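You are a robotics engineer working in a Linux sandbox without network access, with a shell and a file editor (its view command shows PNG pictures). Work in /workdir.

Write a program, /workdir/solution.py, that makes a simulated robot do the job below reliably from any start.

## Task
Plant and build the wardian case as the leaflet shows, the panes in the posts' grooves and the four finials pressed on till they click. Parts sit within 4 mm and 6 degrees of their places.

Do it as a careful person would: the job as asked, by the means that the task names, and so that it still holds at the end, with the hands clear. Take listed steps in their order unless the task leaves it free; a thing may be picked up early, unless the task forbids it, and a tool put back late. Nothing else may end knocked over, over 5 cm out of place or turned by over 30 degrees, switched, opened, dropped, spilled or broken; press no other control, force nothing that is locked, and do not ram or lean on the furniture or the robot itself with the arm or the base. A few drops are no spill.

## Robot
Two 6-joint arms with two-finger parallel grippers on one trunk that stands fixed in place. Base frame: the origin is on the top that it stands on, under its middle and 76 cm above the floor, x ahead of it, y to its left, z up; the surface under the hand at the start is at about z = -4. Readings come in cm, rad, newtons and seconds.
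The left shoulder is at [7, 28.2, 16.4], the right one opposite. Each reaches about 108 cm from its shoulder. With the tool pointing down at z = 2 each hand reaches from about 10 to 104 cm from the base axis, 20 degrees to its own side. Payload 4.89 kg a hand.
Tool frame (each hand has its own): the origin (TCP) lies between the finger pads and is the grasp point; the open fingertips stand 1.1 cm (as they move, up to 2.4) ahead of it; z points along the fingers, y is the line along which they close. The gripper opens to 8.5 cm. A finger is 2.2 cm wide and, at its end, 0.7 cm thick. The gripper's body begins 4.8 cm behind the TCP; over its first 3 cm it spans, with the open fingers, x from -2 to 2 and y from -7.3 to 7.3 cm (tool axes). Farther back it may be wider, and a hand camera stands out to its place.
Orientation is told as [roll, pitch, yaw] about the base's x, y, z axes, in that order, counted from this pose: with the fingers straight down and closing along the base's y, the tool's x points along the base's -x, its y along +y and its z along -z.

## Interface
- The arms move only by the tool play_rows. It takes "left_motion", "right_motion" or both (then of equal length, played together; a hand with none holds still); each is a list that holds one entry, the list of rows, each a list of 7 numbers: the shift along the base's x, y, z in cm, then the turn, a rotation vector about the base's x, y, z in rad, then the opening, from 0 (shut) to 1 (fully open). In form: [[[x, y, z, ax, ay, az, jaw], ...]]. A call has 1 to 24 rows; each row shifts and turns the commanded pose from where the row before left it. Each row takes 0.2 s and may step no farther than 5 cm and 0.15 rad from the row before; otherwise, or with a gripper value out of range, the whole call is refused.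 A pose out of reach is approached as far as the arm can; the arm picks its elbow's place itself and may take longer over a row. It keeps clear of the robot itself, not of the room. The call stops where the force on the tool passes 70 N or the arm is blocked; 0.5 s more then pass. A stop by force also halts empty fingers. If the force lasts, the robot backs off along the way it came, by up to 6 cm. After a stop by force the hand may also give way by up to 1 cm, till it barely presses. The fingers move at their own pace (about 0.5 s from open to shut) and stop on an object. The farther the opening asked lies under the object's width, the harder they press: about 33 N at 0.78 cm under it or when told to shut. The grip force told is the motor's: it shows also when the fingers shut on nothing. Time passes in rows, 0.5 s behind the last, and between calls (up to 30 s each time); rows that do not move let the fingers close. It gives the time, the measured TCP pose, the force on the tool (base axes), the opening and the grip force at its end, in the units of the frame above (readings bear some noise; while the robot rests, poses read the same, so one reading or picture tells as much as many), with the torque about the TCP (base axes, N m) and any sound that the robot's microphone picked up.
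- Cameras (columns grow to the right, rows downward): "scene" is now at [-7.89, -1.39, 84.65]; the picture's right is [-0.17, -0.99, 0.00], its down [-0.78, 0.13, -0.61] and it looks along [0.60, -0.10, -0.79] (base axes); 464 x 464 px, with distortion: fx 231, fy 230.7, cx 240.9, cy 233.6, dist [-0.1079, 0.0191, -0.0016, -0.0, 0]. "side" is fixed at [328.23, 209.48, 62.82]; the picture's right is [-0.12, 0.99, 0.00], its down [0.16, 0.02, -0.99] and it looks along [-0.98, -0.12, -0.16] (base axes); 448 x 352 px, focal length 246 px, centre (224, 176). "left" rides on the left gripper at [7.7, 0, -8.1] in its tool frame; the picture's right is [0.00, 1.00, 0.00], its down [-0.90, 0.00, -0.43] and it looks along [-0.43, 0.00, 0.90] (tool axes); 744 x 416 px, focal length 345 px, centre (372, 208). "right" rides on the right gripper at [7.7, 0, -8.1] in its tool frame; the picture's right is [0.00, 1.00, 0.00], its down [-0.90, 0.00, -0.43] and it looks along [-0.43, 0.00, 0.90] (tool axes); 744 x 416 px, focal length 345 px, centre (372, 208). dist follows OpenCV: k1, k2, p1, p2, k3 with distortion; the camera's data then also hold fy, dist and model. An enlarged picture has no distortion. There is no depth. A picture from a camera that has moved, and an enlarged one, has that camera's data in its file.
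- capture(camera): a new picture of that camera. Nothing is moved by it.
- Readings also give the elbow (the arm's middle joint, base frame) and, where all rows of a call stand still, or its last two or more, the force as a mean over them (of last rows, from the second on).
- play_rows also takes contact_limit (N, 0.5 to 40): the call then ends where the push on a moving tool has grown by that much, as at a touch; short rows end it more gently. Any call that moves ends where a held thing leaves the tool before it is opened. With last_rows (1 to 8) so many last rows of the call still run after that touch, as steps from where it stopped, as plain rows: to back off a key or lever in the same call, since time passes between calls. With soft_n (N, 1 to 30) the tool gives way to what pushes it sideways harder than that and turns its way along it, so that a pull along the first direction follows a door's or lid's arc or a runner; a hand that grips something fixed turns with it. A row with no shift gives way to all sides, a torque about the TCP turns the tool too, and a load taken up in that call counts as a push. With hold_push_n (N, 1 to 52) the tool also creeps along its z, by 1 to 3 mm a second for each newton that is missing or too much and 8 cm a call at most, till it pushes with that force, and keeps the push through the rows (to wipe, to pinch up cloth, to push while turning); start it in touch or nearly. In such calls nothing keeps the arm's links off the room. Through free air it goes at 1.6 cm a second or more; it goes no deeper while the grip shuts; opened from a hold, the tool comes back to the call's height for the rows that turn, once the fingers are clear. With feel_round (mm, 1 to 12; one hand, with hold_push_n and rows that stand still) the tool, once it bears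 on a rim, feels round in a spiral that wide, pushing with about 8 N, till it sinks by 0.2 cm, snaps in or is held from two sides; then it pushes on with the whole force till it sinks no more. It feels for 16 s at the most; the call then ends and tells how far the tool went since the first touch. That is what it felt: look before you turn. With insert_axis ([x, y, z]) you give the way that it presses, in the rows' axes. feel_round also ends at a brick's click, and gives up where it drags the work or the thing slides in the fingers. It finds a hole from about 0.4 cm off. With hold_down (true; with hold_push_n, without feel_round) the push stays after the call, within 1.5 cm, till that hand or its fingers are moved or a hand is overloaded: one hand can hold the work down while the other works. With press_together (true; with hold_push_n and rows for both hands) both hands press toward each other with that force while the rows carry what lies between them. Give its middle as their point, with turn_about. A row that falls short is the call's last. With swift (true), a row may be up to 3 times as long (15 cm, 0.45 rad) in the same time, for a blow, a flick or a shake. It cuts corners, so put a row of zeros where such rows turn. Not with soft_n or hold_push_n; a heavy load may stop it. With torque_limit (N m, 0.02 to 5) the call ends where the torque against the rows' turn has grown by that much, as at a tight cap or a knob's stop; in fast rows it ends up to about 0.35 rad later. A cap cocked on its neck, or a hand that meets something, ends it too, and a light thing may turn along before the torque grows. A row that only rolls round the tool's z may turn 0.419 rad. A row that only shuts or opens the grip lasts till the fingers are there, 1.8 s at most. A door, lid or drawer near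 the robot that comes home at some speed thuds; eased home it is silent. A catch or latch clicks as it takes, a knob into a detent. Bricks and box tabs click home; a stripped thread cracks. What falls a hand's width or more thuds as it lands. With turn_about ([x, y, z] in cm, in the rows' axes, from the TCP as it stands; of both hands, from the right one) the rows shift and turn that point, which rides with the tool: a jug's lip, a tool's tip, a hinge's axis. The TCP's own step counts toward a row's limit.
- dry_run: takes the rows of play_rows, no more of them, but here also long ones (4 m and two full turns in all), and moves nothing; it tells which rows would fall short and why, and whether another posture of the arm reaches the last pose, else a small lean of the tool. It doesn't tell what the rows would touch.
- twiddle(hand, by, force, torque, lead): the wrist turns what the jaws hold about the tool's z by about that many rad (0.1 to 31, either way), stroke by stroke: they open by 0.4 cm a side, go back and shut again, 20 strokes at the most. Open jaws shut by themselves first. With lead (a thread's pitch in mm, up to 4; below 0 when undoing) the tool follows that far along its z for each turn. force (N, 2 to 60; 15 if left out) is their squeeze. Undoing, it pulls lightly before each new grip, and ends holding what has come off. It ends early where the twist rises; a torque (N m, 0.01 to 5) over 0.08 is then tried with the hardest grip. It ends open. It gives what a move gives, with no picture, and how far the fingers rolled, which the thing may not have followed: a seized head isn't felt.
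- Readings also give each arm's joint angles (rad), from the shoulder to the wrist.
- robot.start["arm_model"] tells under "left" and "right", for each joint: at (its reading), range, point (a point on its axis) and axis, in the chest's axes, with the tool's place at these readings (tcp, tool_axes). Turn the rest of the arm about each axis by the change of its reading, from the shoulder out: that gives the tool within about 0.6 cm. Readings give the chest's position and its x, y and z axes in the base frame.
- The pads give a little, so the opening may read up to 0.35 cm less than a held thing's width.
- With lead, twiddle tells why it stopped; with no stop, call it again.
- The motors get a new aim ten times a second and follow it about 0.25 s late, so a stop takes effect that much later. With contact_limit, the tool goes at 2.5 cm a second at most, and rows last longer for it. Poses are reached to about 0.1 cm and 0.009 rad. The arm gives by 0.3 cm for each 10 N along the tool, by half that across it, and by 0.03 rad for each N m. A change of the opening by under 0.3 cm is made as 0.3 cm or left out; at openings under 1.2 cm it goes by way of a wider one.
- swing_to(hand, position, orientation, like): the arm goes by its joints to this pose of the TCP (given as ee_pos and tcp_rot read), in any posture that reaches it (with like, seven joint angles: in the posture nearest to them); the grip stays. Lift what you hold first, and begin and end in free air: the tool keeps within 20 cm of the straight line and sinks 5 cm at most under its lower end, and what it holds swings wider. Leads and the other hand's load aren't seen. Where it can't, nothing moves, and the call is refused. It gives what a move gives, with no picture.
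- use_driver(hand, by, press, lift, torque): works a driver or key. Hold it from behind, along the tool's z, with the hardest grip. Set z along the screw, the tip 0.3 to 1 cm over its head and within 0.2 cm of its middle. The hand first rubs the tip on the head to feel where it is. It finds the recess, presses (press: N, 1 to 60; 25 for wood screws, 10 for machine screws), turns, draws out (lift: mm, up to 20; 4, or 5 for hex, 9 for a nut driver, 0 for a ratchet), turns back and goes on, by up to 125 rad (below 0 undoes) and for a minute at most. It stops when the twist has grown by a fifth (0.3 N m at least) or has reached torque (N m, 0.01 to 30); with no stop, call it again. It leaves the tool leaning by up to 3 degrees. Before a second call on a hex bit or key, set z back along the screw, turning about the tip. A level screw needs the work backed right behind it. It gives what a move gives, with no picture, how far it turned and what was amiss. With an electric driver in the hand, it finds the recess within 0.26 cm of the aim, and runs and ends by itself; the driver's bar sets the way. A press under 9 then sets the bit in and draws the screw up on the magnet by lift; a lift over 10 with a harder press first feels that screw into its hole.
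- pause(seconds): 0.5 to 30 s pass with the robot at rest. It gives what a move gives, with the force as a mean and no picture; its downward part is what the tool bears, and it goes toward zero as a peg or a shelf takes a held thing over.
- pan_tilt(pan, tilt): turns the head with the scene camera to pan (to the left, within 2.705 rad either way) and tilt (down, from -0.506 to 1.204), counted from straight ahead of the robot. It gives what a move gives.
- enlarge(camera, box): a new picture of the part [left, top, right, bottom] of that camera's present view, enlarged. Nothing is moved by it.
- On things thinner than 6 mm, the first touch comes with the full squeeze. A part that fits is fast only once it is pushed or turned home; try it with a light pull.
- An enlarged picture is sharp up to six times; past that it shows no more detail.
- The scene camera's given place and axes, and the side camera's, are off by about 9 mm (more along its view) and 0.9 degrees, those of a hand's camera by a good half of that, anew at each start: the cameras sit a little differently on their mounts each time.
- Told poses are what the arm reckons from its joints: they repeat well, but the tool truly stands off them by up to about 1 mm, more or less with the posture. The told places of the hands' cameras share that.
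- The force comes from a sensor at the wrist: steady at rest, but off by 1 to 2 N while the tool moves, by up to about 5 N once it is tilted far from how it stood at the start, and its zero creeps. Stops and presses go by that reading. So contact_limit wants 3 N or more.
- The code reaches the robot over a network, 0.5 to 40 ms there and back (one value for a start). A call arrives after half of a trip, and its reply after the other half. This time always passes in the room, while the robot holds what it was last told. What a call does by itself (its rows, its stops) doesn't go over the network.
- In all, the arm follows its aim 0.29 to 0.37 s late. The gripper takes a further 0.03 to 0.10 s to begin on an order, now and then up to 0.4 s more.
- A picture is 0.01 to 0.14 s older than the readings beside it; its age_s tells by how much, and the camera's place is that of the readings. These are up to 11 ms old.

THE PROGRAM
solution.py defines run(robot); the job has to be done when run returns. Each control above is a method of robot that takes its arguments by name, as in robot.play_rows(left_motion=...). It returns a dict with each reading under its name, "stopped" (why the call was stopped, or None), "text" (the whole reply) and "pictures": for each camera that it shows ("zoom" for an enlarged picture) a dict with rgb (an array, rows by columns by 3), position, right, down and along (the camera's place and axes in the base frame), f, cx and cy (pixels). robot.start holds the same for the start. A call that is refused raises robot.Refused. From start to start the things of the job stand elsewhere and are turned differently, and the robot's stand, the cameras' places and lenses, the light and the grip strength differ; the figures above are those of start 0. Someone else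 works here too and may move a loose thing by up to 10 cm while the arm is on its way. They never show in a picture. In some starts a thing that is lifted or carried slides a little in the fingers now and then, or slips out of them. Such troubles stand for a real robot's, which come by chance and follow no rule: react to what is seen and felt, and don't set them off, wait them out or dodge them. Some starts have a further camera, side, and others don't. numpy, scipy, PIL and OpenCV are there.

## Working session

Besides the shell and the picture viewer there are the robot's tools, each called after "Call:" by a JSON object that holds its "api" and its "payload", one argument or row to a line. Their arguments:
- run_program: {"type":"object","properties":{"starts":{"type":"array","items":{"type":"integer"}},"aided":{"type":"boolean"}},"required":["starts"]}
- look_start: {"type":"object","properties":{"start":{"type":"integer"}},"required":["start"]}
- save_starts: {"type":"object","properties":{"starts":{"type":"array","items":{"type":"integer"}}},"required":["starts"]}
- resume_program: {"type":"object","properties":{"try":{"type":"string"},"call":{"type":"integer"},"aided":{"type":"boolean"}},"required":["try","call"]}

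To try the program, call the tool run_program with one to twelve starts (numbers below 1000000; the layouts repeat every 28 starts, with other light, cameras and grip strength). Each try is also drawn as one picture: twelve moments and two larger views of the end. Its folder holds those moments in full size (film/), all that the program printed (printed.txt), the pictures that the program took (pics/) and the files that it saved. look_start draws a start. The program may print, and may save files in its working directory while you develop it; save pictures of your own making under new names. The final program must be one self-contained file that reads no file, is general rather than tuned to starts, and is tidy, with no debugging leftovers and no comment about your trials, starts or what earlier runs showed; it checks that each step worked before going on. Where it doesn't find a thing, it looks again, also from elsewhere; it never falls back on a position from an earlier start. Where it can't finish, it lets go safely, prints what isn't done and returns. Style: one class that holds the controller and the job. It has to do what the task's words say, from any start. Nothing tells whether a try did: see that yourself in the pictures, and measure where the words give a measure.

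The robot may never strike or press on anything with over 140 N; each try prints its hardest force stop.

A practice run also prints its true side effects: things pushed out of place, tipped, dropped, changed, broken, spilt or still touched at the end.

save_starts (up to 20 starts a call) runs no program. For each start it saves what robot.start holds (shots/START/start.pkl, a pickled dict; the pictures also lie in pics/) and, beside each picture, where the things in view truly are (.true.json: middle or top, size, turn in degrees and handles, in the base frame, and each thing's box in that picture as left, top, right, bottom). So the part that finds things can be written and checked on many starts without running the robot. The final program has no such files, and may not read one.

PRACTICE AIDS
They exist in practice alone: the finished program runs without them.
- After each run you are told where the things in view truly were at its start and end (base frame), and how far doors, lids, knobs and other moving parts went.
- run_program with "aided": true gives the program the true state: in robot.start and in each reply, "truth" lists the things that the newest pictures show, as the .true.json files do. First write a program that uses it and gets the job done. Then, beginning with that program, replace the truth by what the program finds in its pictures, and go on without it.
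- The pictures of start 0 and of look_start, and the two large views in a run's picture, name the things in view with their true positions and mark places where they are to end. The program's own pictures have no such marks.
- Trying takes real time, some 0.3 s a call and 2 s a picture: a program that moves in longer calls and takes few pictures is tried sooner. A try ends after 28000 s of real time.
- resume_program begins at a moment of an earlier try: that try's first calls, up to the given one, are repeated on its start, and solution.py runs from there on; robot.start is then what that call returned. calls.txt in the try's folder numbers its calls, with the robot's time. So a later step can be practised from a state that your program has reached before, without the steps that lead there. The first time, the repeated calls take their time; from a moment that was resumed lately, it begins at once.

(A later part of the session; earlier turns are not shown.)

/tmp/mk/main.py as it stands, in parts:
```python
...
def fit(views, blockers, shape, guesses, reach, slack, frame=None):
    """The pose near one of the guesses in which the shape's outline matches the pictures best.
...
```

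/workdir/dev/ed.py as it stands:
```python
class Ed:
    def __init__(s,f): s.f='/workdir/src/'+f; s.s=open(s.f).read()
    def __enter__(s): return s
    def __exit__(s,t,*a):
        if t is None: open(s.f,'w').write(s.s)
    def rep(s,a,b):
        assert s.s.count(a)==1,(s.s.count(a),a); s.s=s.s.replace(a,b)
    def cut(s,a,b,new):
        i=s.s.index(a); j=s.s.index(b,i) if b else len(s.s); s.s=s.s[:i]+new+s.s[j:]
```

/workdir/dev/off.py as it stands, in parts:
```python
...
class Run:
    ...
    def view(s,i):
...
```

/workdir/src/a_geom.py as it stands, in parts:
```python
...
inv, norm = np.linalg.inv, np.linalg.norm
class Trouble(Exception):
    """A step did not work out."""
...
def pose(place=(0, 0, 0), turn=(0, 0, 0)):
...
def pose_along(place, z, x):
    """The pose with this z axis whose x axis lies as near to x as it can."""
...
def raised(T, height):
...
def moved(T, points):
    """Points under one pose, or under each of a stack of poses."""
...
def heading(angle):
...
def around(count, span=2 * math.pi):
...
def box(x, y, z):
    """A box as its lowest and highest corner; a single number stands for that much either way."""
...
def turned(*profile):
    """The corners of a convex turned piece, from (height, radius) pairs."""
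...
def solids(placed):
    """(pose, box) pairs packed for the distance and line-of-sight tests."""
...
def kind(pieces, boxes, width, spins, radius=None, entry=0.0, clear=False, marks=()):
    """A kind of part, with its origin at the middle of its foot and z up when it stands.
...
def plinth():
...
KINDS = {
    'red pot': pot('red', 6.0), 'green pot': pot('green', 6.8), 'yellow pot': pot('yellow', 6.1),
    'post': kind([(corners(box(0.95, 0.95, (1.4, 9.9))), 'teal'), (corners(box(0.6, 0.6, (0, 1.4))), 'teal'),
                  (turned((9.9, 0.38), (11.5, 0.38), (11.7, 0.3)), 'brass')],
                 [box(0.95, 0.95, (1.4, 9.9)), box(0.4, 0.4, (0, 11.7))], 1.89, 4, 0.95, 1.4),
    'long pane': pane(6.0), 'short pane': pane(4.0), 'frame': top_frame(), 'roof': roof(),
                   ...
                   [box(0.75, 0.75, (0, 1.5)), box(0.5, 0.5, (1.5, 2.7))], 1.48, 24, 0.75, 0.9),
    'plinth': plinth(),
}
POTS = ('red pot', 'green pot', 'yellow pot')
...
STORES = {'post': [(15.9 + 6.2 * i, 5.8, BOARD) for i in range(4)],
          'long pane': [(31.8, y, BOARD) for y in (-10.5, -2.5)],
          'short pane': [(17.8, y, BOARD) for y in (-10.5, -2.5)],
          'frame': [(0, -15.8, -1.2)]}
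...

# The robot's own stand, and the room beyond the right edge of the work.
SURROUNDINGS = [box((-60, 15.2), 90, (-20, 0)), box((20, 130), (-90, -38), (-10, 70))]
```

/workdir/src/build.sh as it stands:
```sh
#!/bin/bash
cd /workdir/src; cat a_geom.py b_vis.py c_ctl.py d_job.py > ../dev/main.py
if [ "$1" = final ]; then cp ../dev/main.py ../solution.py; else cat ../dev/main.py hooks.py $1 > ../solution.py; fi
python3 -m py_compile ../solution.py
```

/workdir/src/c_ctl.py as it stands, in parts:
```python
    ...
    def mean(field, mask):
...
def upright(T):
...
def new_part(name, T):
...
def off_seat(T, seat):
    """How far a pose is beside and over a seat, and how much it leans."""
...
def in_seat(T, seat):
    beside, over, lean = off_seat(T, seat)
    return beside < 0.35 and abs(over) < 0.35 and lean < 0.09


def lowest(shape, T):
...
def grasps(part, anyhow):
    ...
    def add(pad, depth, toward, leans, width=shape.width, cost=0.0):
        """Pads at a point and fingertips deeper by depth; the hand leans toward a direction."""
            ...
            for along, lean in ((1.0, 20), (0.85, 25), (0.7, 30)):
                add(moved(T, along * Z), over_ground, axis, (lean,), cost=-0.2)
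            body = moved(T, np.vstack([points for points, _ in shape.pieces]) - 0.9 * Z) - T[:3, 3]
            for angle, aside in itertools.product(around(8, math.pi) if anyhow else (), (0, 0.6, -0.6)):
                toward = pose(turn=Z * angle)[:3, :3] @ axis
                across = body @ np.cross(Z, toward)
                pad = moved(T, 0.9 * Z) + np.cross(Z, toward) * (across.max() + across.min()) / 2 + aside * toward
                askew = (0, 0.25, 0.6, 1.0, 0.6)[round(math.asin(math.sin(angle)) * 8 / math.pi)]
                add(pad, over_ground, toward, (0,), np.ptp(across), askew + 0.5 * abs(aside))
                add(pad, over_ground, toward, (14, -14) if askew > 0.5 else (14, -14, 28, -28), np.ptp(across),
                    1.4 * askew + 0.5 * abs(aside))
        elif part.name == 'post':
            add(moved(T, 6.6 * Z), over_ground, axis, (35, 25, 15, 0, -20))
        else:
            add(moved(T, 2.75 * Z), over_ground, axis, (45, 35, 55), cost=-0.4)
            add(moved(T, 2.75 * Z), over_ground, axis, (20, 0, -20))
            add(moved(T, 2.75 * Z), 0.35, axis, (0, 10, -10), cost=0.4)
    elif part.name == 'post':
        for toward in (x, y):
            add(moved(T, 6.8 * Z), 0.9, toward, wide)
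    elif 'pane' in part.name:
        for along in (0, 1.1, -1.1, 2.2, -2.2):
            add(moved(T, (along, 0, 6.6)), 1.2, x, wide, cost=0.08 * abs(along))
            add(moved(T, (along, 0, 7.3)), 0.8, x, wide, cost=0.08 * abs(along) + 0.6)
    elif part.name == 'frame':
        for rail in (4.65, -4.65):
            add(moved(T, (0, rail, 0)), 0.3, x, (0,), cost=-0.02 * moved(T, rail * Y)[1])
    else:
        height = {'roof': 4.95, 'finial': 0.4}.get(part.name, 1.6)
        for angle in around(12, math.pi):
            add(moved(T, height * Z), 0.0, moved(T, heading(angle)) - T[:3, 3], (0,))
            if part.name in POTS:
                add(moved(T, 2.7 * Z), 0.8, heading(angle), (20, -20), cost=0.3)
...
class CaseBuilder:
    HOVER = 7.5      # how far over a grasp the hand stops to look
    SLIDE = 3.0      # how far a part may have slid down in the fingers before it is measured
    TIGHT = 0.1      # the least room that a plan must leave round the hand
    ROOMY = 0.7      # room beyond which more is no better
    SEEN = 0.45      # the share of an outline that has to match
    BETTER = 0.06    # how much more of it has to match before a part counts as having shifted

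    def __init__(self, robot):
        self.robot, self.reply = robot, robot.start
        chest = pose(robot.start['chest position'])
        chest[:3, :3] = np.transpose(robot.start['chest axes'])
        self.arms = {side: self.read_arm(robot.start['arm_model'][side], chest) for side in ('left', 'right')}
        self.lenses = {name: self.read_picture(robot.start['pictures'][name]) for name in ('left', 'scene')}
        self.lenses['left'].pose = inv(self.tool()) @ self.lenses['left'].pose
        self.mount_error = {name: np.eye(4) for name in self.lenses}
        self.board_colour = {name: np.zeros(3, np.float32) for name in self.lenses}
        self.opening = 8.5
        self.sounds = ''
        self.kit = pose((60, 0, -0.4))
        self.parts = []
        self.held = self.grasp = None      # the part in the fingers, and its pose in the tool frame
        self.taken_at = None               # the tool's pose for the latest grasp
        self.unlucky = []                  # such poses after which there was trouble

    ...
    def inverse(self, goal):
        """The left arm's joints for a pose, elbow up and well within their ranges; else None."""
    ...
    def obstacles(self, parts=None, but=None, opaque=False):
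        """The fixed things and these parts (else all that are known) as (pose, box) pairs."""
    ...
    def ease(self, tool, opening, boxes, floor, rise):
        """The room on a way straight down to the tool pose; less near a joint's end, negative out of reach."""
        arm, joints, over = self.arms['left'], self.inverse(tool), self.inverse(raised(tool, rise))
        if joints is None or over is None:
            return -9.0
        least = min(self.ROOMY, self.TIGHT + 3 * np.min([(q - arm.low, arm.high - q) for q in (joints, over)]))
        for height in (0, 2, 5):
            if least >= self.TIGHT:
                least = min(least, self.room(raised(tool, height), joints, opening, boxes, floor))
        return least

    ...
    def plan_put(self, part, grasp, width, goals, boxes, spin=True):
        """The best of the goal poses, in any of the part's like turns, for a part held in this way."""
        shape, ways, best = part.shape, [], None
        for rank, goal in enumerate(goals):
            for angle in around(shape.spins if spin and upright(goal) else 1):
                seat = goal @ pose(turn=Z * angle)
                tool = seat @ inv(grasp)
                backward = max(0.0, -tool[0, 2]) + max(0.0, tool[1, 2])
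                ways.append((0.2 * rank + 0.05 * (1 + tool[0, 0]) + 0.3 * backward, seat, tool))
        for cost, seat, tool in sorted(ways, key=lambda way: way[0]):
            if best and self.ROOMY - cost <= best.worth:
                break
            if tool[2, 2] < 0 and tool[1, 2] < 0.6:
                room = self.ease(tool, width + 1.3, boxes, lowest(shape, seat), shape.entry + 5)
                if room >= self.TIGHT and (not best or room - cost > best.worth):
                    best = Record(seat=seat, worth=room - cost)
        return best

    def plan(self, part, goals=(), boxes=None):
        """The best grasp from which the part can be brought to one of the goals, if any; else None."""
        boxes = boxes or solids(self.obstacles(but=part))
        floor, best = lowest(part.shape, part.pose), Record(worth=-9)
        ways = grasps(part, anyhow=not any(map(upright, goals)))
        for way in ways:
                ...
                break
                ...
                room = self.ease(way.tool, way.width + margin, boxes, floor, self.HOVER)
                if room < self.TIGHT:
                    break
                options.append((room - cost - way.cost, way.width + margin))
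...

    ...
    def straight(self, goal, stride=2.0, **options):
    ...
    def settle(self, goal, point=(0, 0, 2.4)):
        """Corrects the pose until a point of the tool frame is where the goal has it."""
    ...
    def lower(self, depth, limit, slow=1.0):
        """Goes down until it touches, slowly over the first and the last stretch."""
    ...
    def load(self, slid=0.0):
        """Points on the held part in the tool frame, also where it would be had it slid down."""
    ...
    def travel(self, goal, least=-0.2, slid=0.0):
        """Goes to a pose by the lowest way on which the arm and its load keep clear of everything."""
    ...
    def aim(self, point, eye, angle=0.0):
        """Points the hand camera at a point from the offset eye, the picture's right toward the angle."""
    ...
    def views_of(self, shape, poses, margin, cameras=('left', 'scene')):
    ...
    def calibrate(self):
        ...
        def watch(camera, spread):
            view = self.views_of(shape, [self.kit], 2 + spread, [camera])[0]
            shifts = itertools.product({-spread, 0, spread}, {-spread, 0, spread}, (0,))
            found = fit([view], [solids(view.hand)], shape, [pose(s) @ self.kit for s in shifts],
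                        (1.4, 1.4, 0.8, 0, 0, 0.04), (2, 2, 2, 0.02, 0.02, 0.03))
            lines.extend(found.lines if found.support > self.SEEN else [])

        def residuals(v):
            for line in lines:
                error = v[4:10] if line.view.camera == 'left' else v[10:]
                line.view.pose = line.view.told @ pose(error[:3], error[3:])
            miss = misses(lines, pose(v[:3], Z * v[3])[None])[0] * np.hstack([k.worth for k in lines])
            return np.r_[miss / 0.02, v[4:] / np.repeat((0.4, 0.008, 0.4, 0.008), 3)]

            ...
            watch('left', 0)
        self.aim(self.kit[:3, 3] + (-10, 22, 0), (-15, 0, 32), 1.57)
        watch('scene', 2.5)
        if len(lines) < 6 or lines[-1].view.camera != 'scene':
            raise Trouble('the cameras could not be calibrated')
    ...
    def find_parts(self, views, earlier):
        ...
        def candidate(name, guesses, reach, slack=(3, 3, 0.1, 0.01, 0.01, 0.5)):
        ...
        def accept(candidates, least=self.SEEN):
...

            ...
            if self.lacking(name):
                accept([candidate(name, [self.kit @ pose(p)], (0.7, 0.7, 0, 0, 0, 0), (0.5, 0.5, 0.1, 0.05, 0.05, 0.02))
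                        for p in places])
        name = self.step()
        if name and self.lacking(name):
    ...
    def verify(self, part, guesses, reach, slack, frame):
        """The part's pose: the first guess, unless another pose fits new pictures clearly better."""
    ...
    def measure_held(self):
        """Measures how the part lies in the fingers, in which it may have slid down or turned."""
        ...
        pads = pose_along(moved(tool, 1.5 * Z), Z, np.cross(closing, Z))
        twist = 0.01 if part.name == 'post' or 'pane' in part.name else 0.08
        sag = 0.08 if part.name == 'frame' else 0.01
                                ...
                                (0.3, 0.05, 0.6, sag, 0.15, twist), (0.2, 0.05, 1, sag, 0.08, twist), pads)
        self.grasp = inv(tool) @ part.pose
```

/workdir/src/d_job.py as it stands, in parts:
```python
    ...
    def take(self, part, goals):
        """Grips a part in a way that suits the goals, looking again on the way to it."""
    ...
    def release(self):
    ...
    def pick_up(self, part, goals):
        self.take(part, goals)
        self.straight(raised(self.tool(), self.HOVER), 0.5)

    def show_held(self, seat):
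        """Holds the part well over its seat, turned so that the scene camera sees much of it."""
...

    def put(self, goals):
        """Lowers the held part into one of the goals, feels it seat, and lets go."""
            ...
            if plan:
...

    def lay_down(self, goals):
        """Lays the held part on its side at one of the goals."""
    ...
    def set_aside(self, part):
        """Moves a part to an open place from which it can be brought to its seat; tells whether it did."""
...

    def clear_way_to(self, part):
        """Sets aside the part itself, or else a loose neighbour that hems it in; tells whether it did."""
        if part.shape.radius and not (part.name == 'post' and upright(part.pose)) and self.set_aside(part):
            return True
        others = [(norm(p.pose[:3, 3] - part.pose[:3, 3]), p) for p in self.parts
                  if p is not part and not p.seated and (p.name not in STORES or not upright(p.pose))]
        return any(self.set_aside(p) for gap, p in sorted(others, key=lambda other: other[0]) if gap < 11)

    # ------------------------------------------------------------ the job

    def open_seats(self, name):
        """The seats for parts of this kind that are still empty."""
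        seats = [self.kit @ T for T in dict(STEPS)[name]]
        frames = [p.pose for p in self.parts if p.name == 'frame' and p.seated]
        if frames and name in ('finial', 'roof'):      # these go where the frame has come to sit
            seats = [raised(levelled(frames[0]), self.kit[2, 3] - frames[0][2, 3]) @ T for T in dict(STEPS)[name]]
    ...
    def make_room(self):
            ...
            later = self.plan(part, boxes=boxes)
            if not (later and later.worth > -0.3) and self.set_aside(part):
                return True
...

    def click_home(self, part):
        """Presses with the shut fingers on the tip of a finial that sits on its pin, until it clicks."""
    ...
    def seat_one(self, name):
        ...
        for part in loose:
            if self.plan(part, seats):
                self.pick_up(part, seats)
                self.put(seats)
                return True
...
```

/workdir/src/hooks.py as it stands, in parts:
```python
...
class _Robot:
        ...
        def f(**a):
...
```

```bash
cd /workdir/dev; export OMP_NUM_THREADS=1; cat > e9.py <<'E'
from ed import Ed
with Ed('a_geom.py') as e:
    e.rep("""    'plinth': plinth(),
""","""    'pin': kind([(turned((0.1, 0.38), (0.82, 0.38), (1.0, 0.3)), 'brass')], [box(0.4, 0.4, (0, 1))], 0, 24),
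    'plinth': plinth(),
""")
    e.rep("""# The robot's own stand""","""# Where to try, one place after the other, when a part catches at the mouth of its seat.
SPIRAL = [radius * heading(a + turn) for radius, turn, count in ((0, 0, 1), (0.14, 0, 6), (0.26, 0.26, 12))
          for a in around(count)]

# The robot's own stand""")
with Ed('c_ctl.py') as e:
    e.rep("return beside < 0.35 and abs(over) < 0.35 and lean < 0.09","return beside < 0.35 and -1.0 < over < 0.35 and lean < 0.09")
    e.rep("""                add(pad, over_ground, toward, (0,), np.ptp(across), askew + 0.5 * abs(aside))
                add(pad, over_ground, toward, (14, -14) if askew > 0.5 else (14, -14, 28, -28), np.ptp(across),
                    1.4 * askew + 0.5 * abs(aside))
""","""                for leans, cost in (((0,), askew), ((14, -14), 1.4 * askew), ((28, -28), 0.8 + 2 * askew)):
                    add(pad, over_ground, toward, leans, np.ptp(across), cost + 0.5 * abs(aside))
""")
    e.rep("""            add(moved(T, (along, 0, 6.6)), 1.2, x, wide, cost=0.08 * abs(along))
            add(moved(T, (along, 0, 7.3)), 0.8, x, wide, cost=0.08 * abs(along) + 0.6)
""","""            for height, depth, leans, cost in ((5.7, 1.2, wide[:-2], 0), (6.6, 1.2, wide, 0.2), (7.3, 0.8, wide, 0.8)):
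                add(moved(T, (along, 0, height)), depth, x, leans, cost=cost + 0.08 * abs(along))
""")
    e.rep("""    TIGHT = 0.1      # the least room that a plan must leave round the hand
""","""    TIGHT = 0.1      # the least room that a plan must leave round the hand, as long as there is a choice
""")
    e.rep("""        self.opening = 8.5
""","""        self.opening = 8.5
        self.tight = self.TIGHT
""")
    e.rep("""            if least >= self.TIGHT:
                least""","""            if least >= self.tight:
                least""")
    e.rep("""                room = self.ease(tool, width + 1.3, boxes, lowest(shape, seat), shape.entry + 5)
                if room >= self.TIGHT and""","""                drop = 0.3 if part.name == 'finial' and upright(seat) else 0.0      # it slides down its pin
                room = self.ease(raised(tool, drop), width + 1.3, boxes, lowest(shape, seat), shape.entry + 5)
                if room >= self.tight and""")
    e.rep("if room < self.TIGHT:\n                    break","if room < self.tight:\n                    break")
    e.cut("            view = self.views_of(shape, [self.kit], 2 + spread","        def residuals(v):","""            view = self.views_of(shape, [self.kit], 2 + spread, [camera])[0]
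            sight = self.kit[:3, 3] - view.pose[:3, 3]
            axes = pose_along(self.kit[:3, 3], sight / norm(sight), X)
            guesses = [pose(axes[:3, :3] @ shift * (spread,)) @ self.kit
                       for shift in itertools.product(*((0, -1, 1), (0, -1, 1), (0, -2, 2)) if spread else [[0]] * 3)]
            found = fit([view], [solids(view.hand)], shape, guesses, (1.4, 1.4, 1.5 + spread / 2, 0, 0, 0.04),
                        (3, 3, 5, 0.01, 0.01, 0.03), axes)
            lines.extend(found.lines if found.support > 0.7 else [])
            return found.support > 0.7

""")
    e.rep("""        self.aim(self.kit[:3, 3] + (-10, 22, 0), (-15, 0, 32), 1.57)
        watch('scene', 2.5)
""","""        for aside in ((-10, 22, 0), (-20, 30, 0), (5, 32, 0)):
            self.aim(self.kit[:3, 3] + aside, (-15, 0, 32), 1.57)
            if watch('scene', 2.5):
                break
""")
    e.rep("""                accept([candidate(name, [self.kit @ pose(p)], (0.7, 0.7, 0, 0, 0, 0), (0.5, 0.5, 0.1, 0.05, 0.05, 0.02))
                        for p in places])
""","""                reach, slack = (0.7, 0.7, 0, 0, 0, 0), (0.5, 0.5, 0.1, 0.05, 0.05, 0.02)
                if name == 'frame':      # it lies loose on its battens
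                    reach, slack = (2.5, 2.5, 0, 0, 0, 0.2), (3, 3, 0.1, 0.02, 0.02, 0.3)
                accept([candidate(name, [self.kit @ pose(p)], reach, slack) for p in places])
""")
    e.cut("        twist = 0.01 if part.name == 'post'","        self.grasp = inv(tool) @ part.pose","""        across, twist = (0.005, 0.001) if part.name == 'post' or 'pane' in part.name else (0.05, 0.08)
        sag, pivot = 0.08 if part.name == 'frame' else across / 5, 0.28 if part.name == 'finial' else 0.15
        part.pose = self.verify(part, [raised(expected, -slid) for slid in (0, 1, 2, 3, 4)],
                                (0.3, across, 0.6, sag, pivot, twist), (0.2, across, 1, sag, pivot / 2, twist), pads)
""")
with Ed('d_job.py') as e:
    e.rep("""        self.take(part, goals)
        self.straight(raised(self.tool(), self.HOVER), 0.5)
""","""        \"\"\"Takes and lifts a part; one from the table's rim is carried in over the board as it rises.\"\"\"
        self.take(part, goals)
        tool, place, boxes = self.tool(), moved(inv(self.kit), part.pose[:3, 3]), solids(self.obstacles())
        inward = self.kit[:3, :3] @ np.clip(np.clip(place, (-35, -18, -9), (35, 6, 9)) - place, -5, 5)
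        self.straight(raised(tool, 2.0), 0.5)
        for share in (1.0, 0.5, 0.0):
            way = [pose(k * share * inward) @ raised(tool, 2.0 + k * (self.HOVER - 2.0)) for k in (0.3, 0.6, 1.0)]
            if not share or all(self.inverse(T) is not None and self.room(
                    T, self.inverse(T), part.shape.width, boxes, load=self.load()) > 0.6 for T in way):
                break
        self.straight(way[-1], 0.7)
""")
    e.cut("    def put(self, goals):","    def lay_down(self, goals):",'''    def feel_in(self, seat):
        """Lowers the held part until it touches; where it catches at the seat's mouth, tries round about."""
        entry, limit = self.held.shape.entry, 3 if 'pane' in self.held.name else 5
        mouth, tool = min(1.2, entry - 0.4), raised(seat, entry + 0.5) @ inv(self.grasp)
        self.travel(raised(tool, 3.0))
        if self.straight(tool, 0.3, contact_limit=4):
            return True
        for aside in SPIRAL:
            self.settle(pose(aside) @ tool, self.grasp[:3, 3])
            if not self.lower(0.5 + mouth, limit):
                return self.lower(entry - mouth + 0.4, 6)
            sunk = tool[2, 3] - self.tool()[2, 3]
            if not 0.15 < sunk < 0.5 + 0.7 * mouth:
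                break
            self.straight(raised(self.tool(), sunk), 0.3)
        return True

    def put(self, goals):
        """Lowers the held part into one of the goals, feels it seat, lets go, and looks how it sits."""
        part, boxes = self.held, solids(self.obstacles())
        for _ in range(5):
            plan = self.plan_put(part, self.grasp, part.shape.width, goals, boxes)
            if plan:
                self.show_held(plan.seat)
                self.measure_held()
                plan = (self.plan_put(part, self.grasp, part.shape.width, [plan.seat], boxes, spin=False)
                        or self.plan_put(part, self.grasp, part.shape.width, goals, boxes))
            if not plan:
                raise Trouble(f'there is no room to set the {part.name} down')
            seat = plan.seat
            touched = self.feel_in(seat)
            if 'pane' not in part.name and not (touched and abs(off_seat(self.tool() @ self.grasp, seat)[1]) < 0.25):
                self.measure_held()
            beside, over, _ = off_seat(self.tool() @ self.grasp, seat)
            if beside < 0.45 and over < max(0.35, 0.45 * part.shape.entry):
                self.release().pose = seat
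                if 'pane' in part.name:      # from the grasp it shows only edge on
                    self.aim(moved(seat, part.shape.middle), (-11, 11, 22), 0.8)
                part.pose = self.verify(part, [seat], (0.4, 0.4, 0.5, 0.08, 0.08, 0.03),
                                        (0.1, 0.1, 0.2, 0.02, 0.02, 0.02), seat)
                return
            self.straight(raised(self.tool(), part.shape.entry + 3.5 - over), 0.7)
        raise Trouble(f'the {part.name} does not go into its seat')

''')
    e.cut("    def clear_way_to(self, part):","    # ------------------------------------------------------------ the job",'''    def clear_way_to(self, part):
        """Sets aside the part itself, or else a loose neighbour that hems it in; tells whether it did."""
        def gap(other):
            return norm(other.pose[:3, 3] - part.pose[:3, 3])

        near = [p for p in self.parts if gap(p) < 11 and not p.seated and (p.name not in STORES or not upright(p.pose))]
        try:
            for self.tight in (self.TIGHT, -0.05, -0.2):
                if any(self.set_aside(p) for p in sorted(near, key=gap)):
                    return True
            return False
        finally:
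            self.tight = self.TIGHT

''')
    e.rep("later.worth > -0.3) and self.set_aside(part):","later.worth > -0.3) and self.clear_way_to(part):")
    e.rep("""    def click_home(self, part):""",'''    def sight_pins(self, seats):
        """The finials' seats, each moved to where its post's pin is seen from above."""
        self.aim(moved(self.kit, (0, 0, 10)), (0, 3, 22))
        found = []
        for seat in seats:
            pin = new_part('pin', raised(seat, -0.1))
            views, boxes = self.views_of(pin.shape, [pin.pose], 2.0, ['left']), self.obstacles(opaque=True)
            others = solids([(T, b) for T, b in boxes if norm(moved(T, b.mean(0)) - seat[:3, 3]) > 5] + views[0].hand)
            seen = fit(views, [others], pin.shape, [pin.pose], (0.3, 0.3, 0, 0, 0, 0), (0.3, 0.3, *[0.002] * 4))
            found.append(raised(seen.pose, 0.1) if seen.support > self.SEEN else seat)
        return found

    def click_home(self, part):''')
    e.rep("""            if self.plan(part, seats):
                self.pick_up""","""            if self.plan(part, seats):
                seats = self.sight_pins(seats) if name == 'finial' else seats
                self.pick_up""")
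E
python3 e9.py && ../src/build.sh && cat > t9.py <<'E'
from off import *
# scene calibration fit: logged views, with added camera errors
rng=np.random.default_rng(0); shape=KINDS['plinth']
for n in ['021_start14','021_start26','020_start8','021_start17','020_start6','021_start13']:
    R=Run(n); i=[i for i,f in enumerate(R.fits) if f['caller']=='watch'][-1]; f=R.fits[i]; v=R.view(f['views'][0]); kit=f['guesses'][0]; kit=R.kit; base=v.told.copy(); out=[]
    for k in range(4):
        v.pose=base@pose(rng.normal(size=3)*(0.4,0.4,1.5)*(k>0),rng.normal(size=3)*0.007*(k>0)); spread=2.5
        sight=kit[:3,3]-v.pose[:3,3]; axes=pose_along(kit[:3,3],sight/norm(sight),X)
        g=[pose(axes[:3,:3]@s*spread)@kit for s in itertools.product((0,-1,1),(0,-1,1),(0,-2,2))]
        import time; t=time.process_time(); r=fit([v],[Record(**f['blockers'][0])],shape,g,(1.4,1.4,1.5+spread/2,0,0,0.04),(3,3,5,0.01,0.01,0.03),axes)
        out.append('%.2f %s'%(r.support,moved(inv(axes),r.pose[:3,3]).round(1)))
    print(n,*out,'%.0fs'%(time.process_time()-t))
E
python3 t9.py
```

```text
021_start14 0.94 [ 3.3  0.7 -1.3] 0.95 [ 2.   0.9 -2.3] 0.94 [ 2.7 -0.4 -3.2] 0.92 [ 3.9  0.3 -1.6] 4s
021_start26 0.96 [ 0.8 -1.5 -2.4] 0.96 [ 1.3 -1.7 -2.6] 0.95 [ 1.9 -2.8 -1.3] 0.97 [ 0.4  0.2 -2. ] 4s
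020_start8 0.94 [-0.2 -0.8  2. ] 0.93 [ 0.1 -2.1  2.6] 0.93 [-0.1 -0.3  4.6] 0.92 [-2.4  0.   2.9] 4s
021_start17 0.96 [0.5 1.3 1.8] 0.96 [-0.8  1.   2. ] 0.95 [1.2 0.4 2.6] 0.96 [-0.6  1.5  1.1] 4s
020_start6 0.96 [ 3.  -0.4  1.4] 0.96 [ 2.4 -0.9  2.8] 0.96 [ 3.1 -1.4  0.5] 0.95 [3.7 0.8 3.5] 4s
021_start13 0.97 [-1.2  0.9 -1.3] 0.96 [-2.  -0.5 -2.1] 0.97 [-0.9  2.2 -1.4] 0.97 [-1.4  0.3 -0.8] 4s
```

```bash
cd /workdir; wc src/*.py
```

```text
  264  1851 12370 src/a_geom.py
  194  1388 10658 src/b_vis.py
  642  4466 36590 src/c_ctl.py
  288  1616 14698 src/d_job.py
   64   331  4874 src/hooks.py
   12    53   685 src/x_models.py
    3     7   111 src/x_survey.py
 1467  9712 79986 total
```

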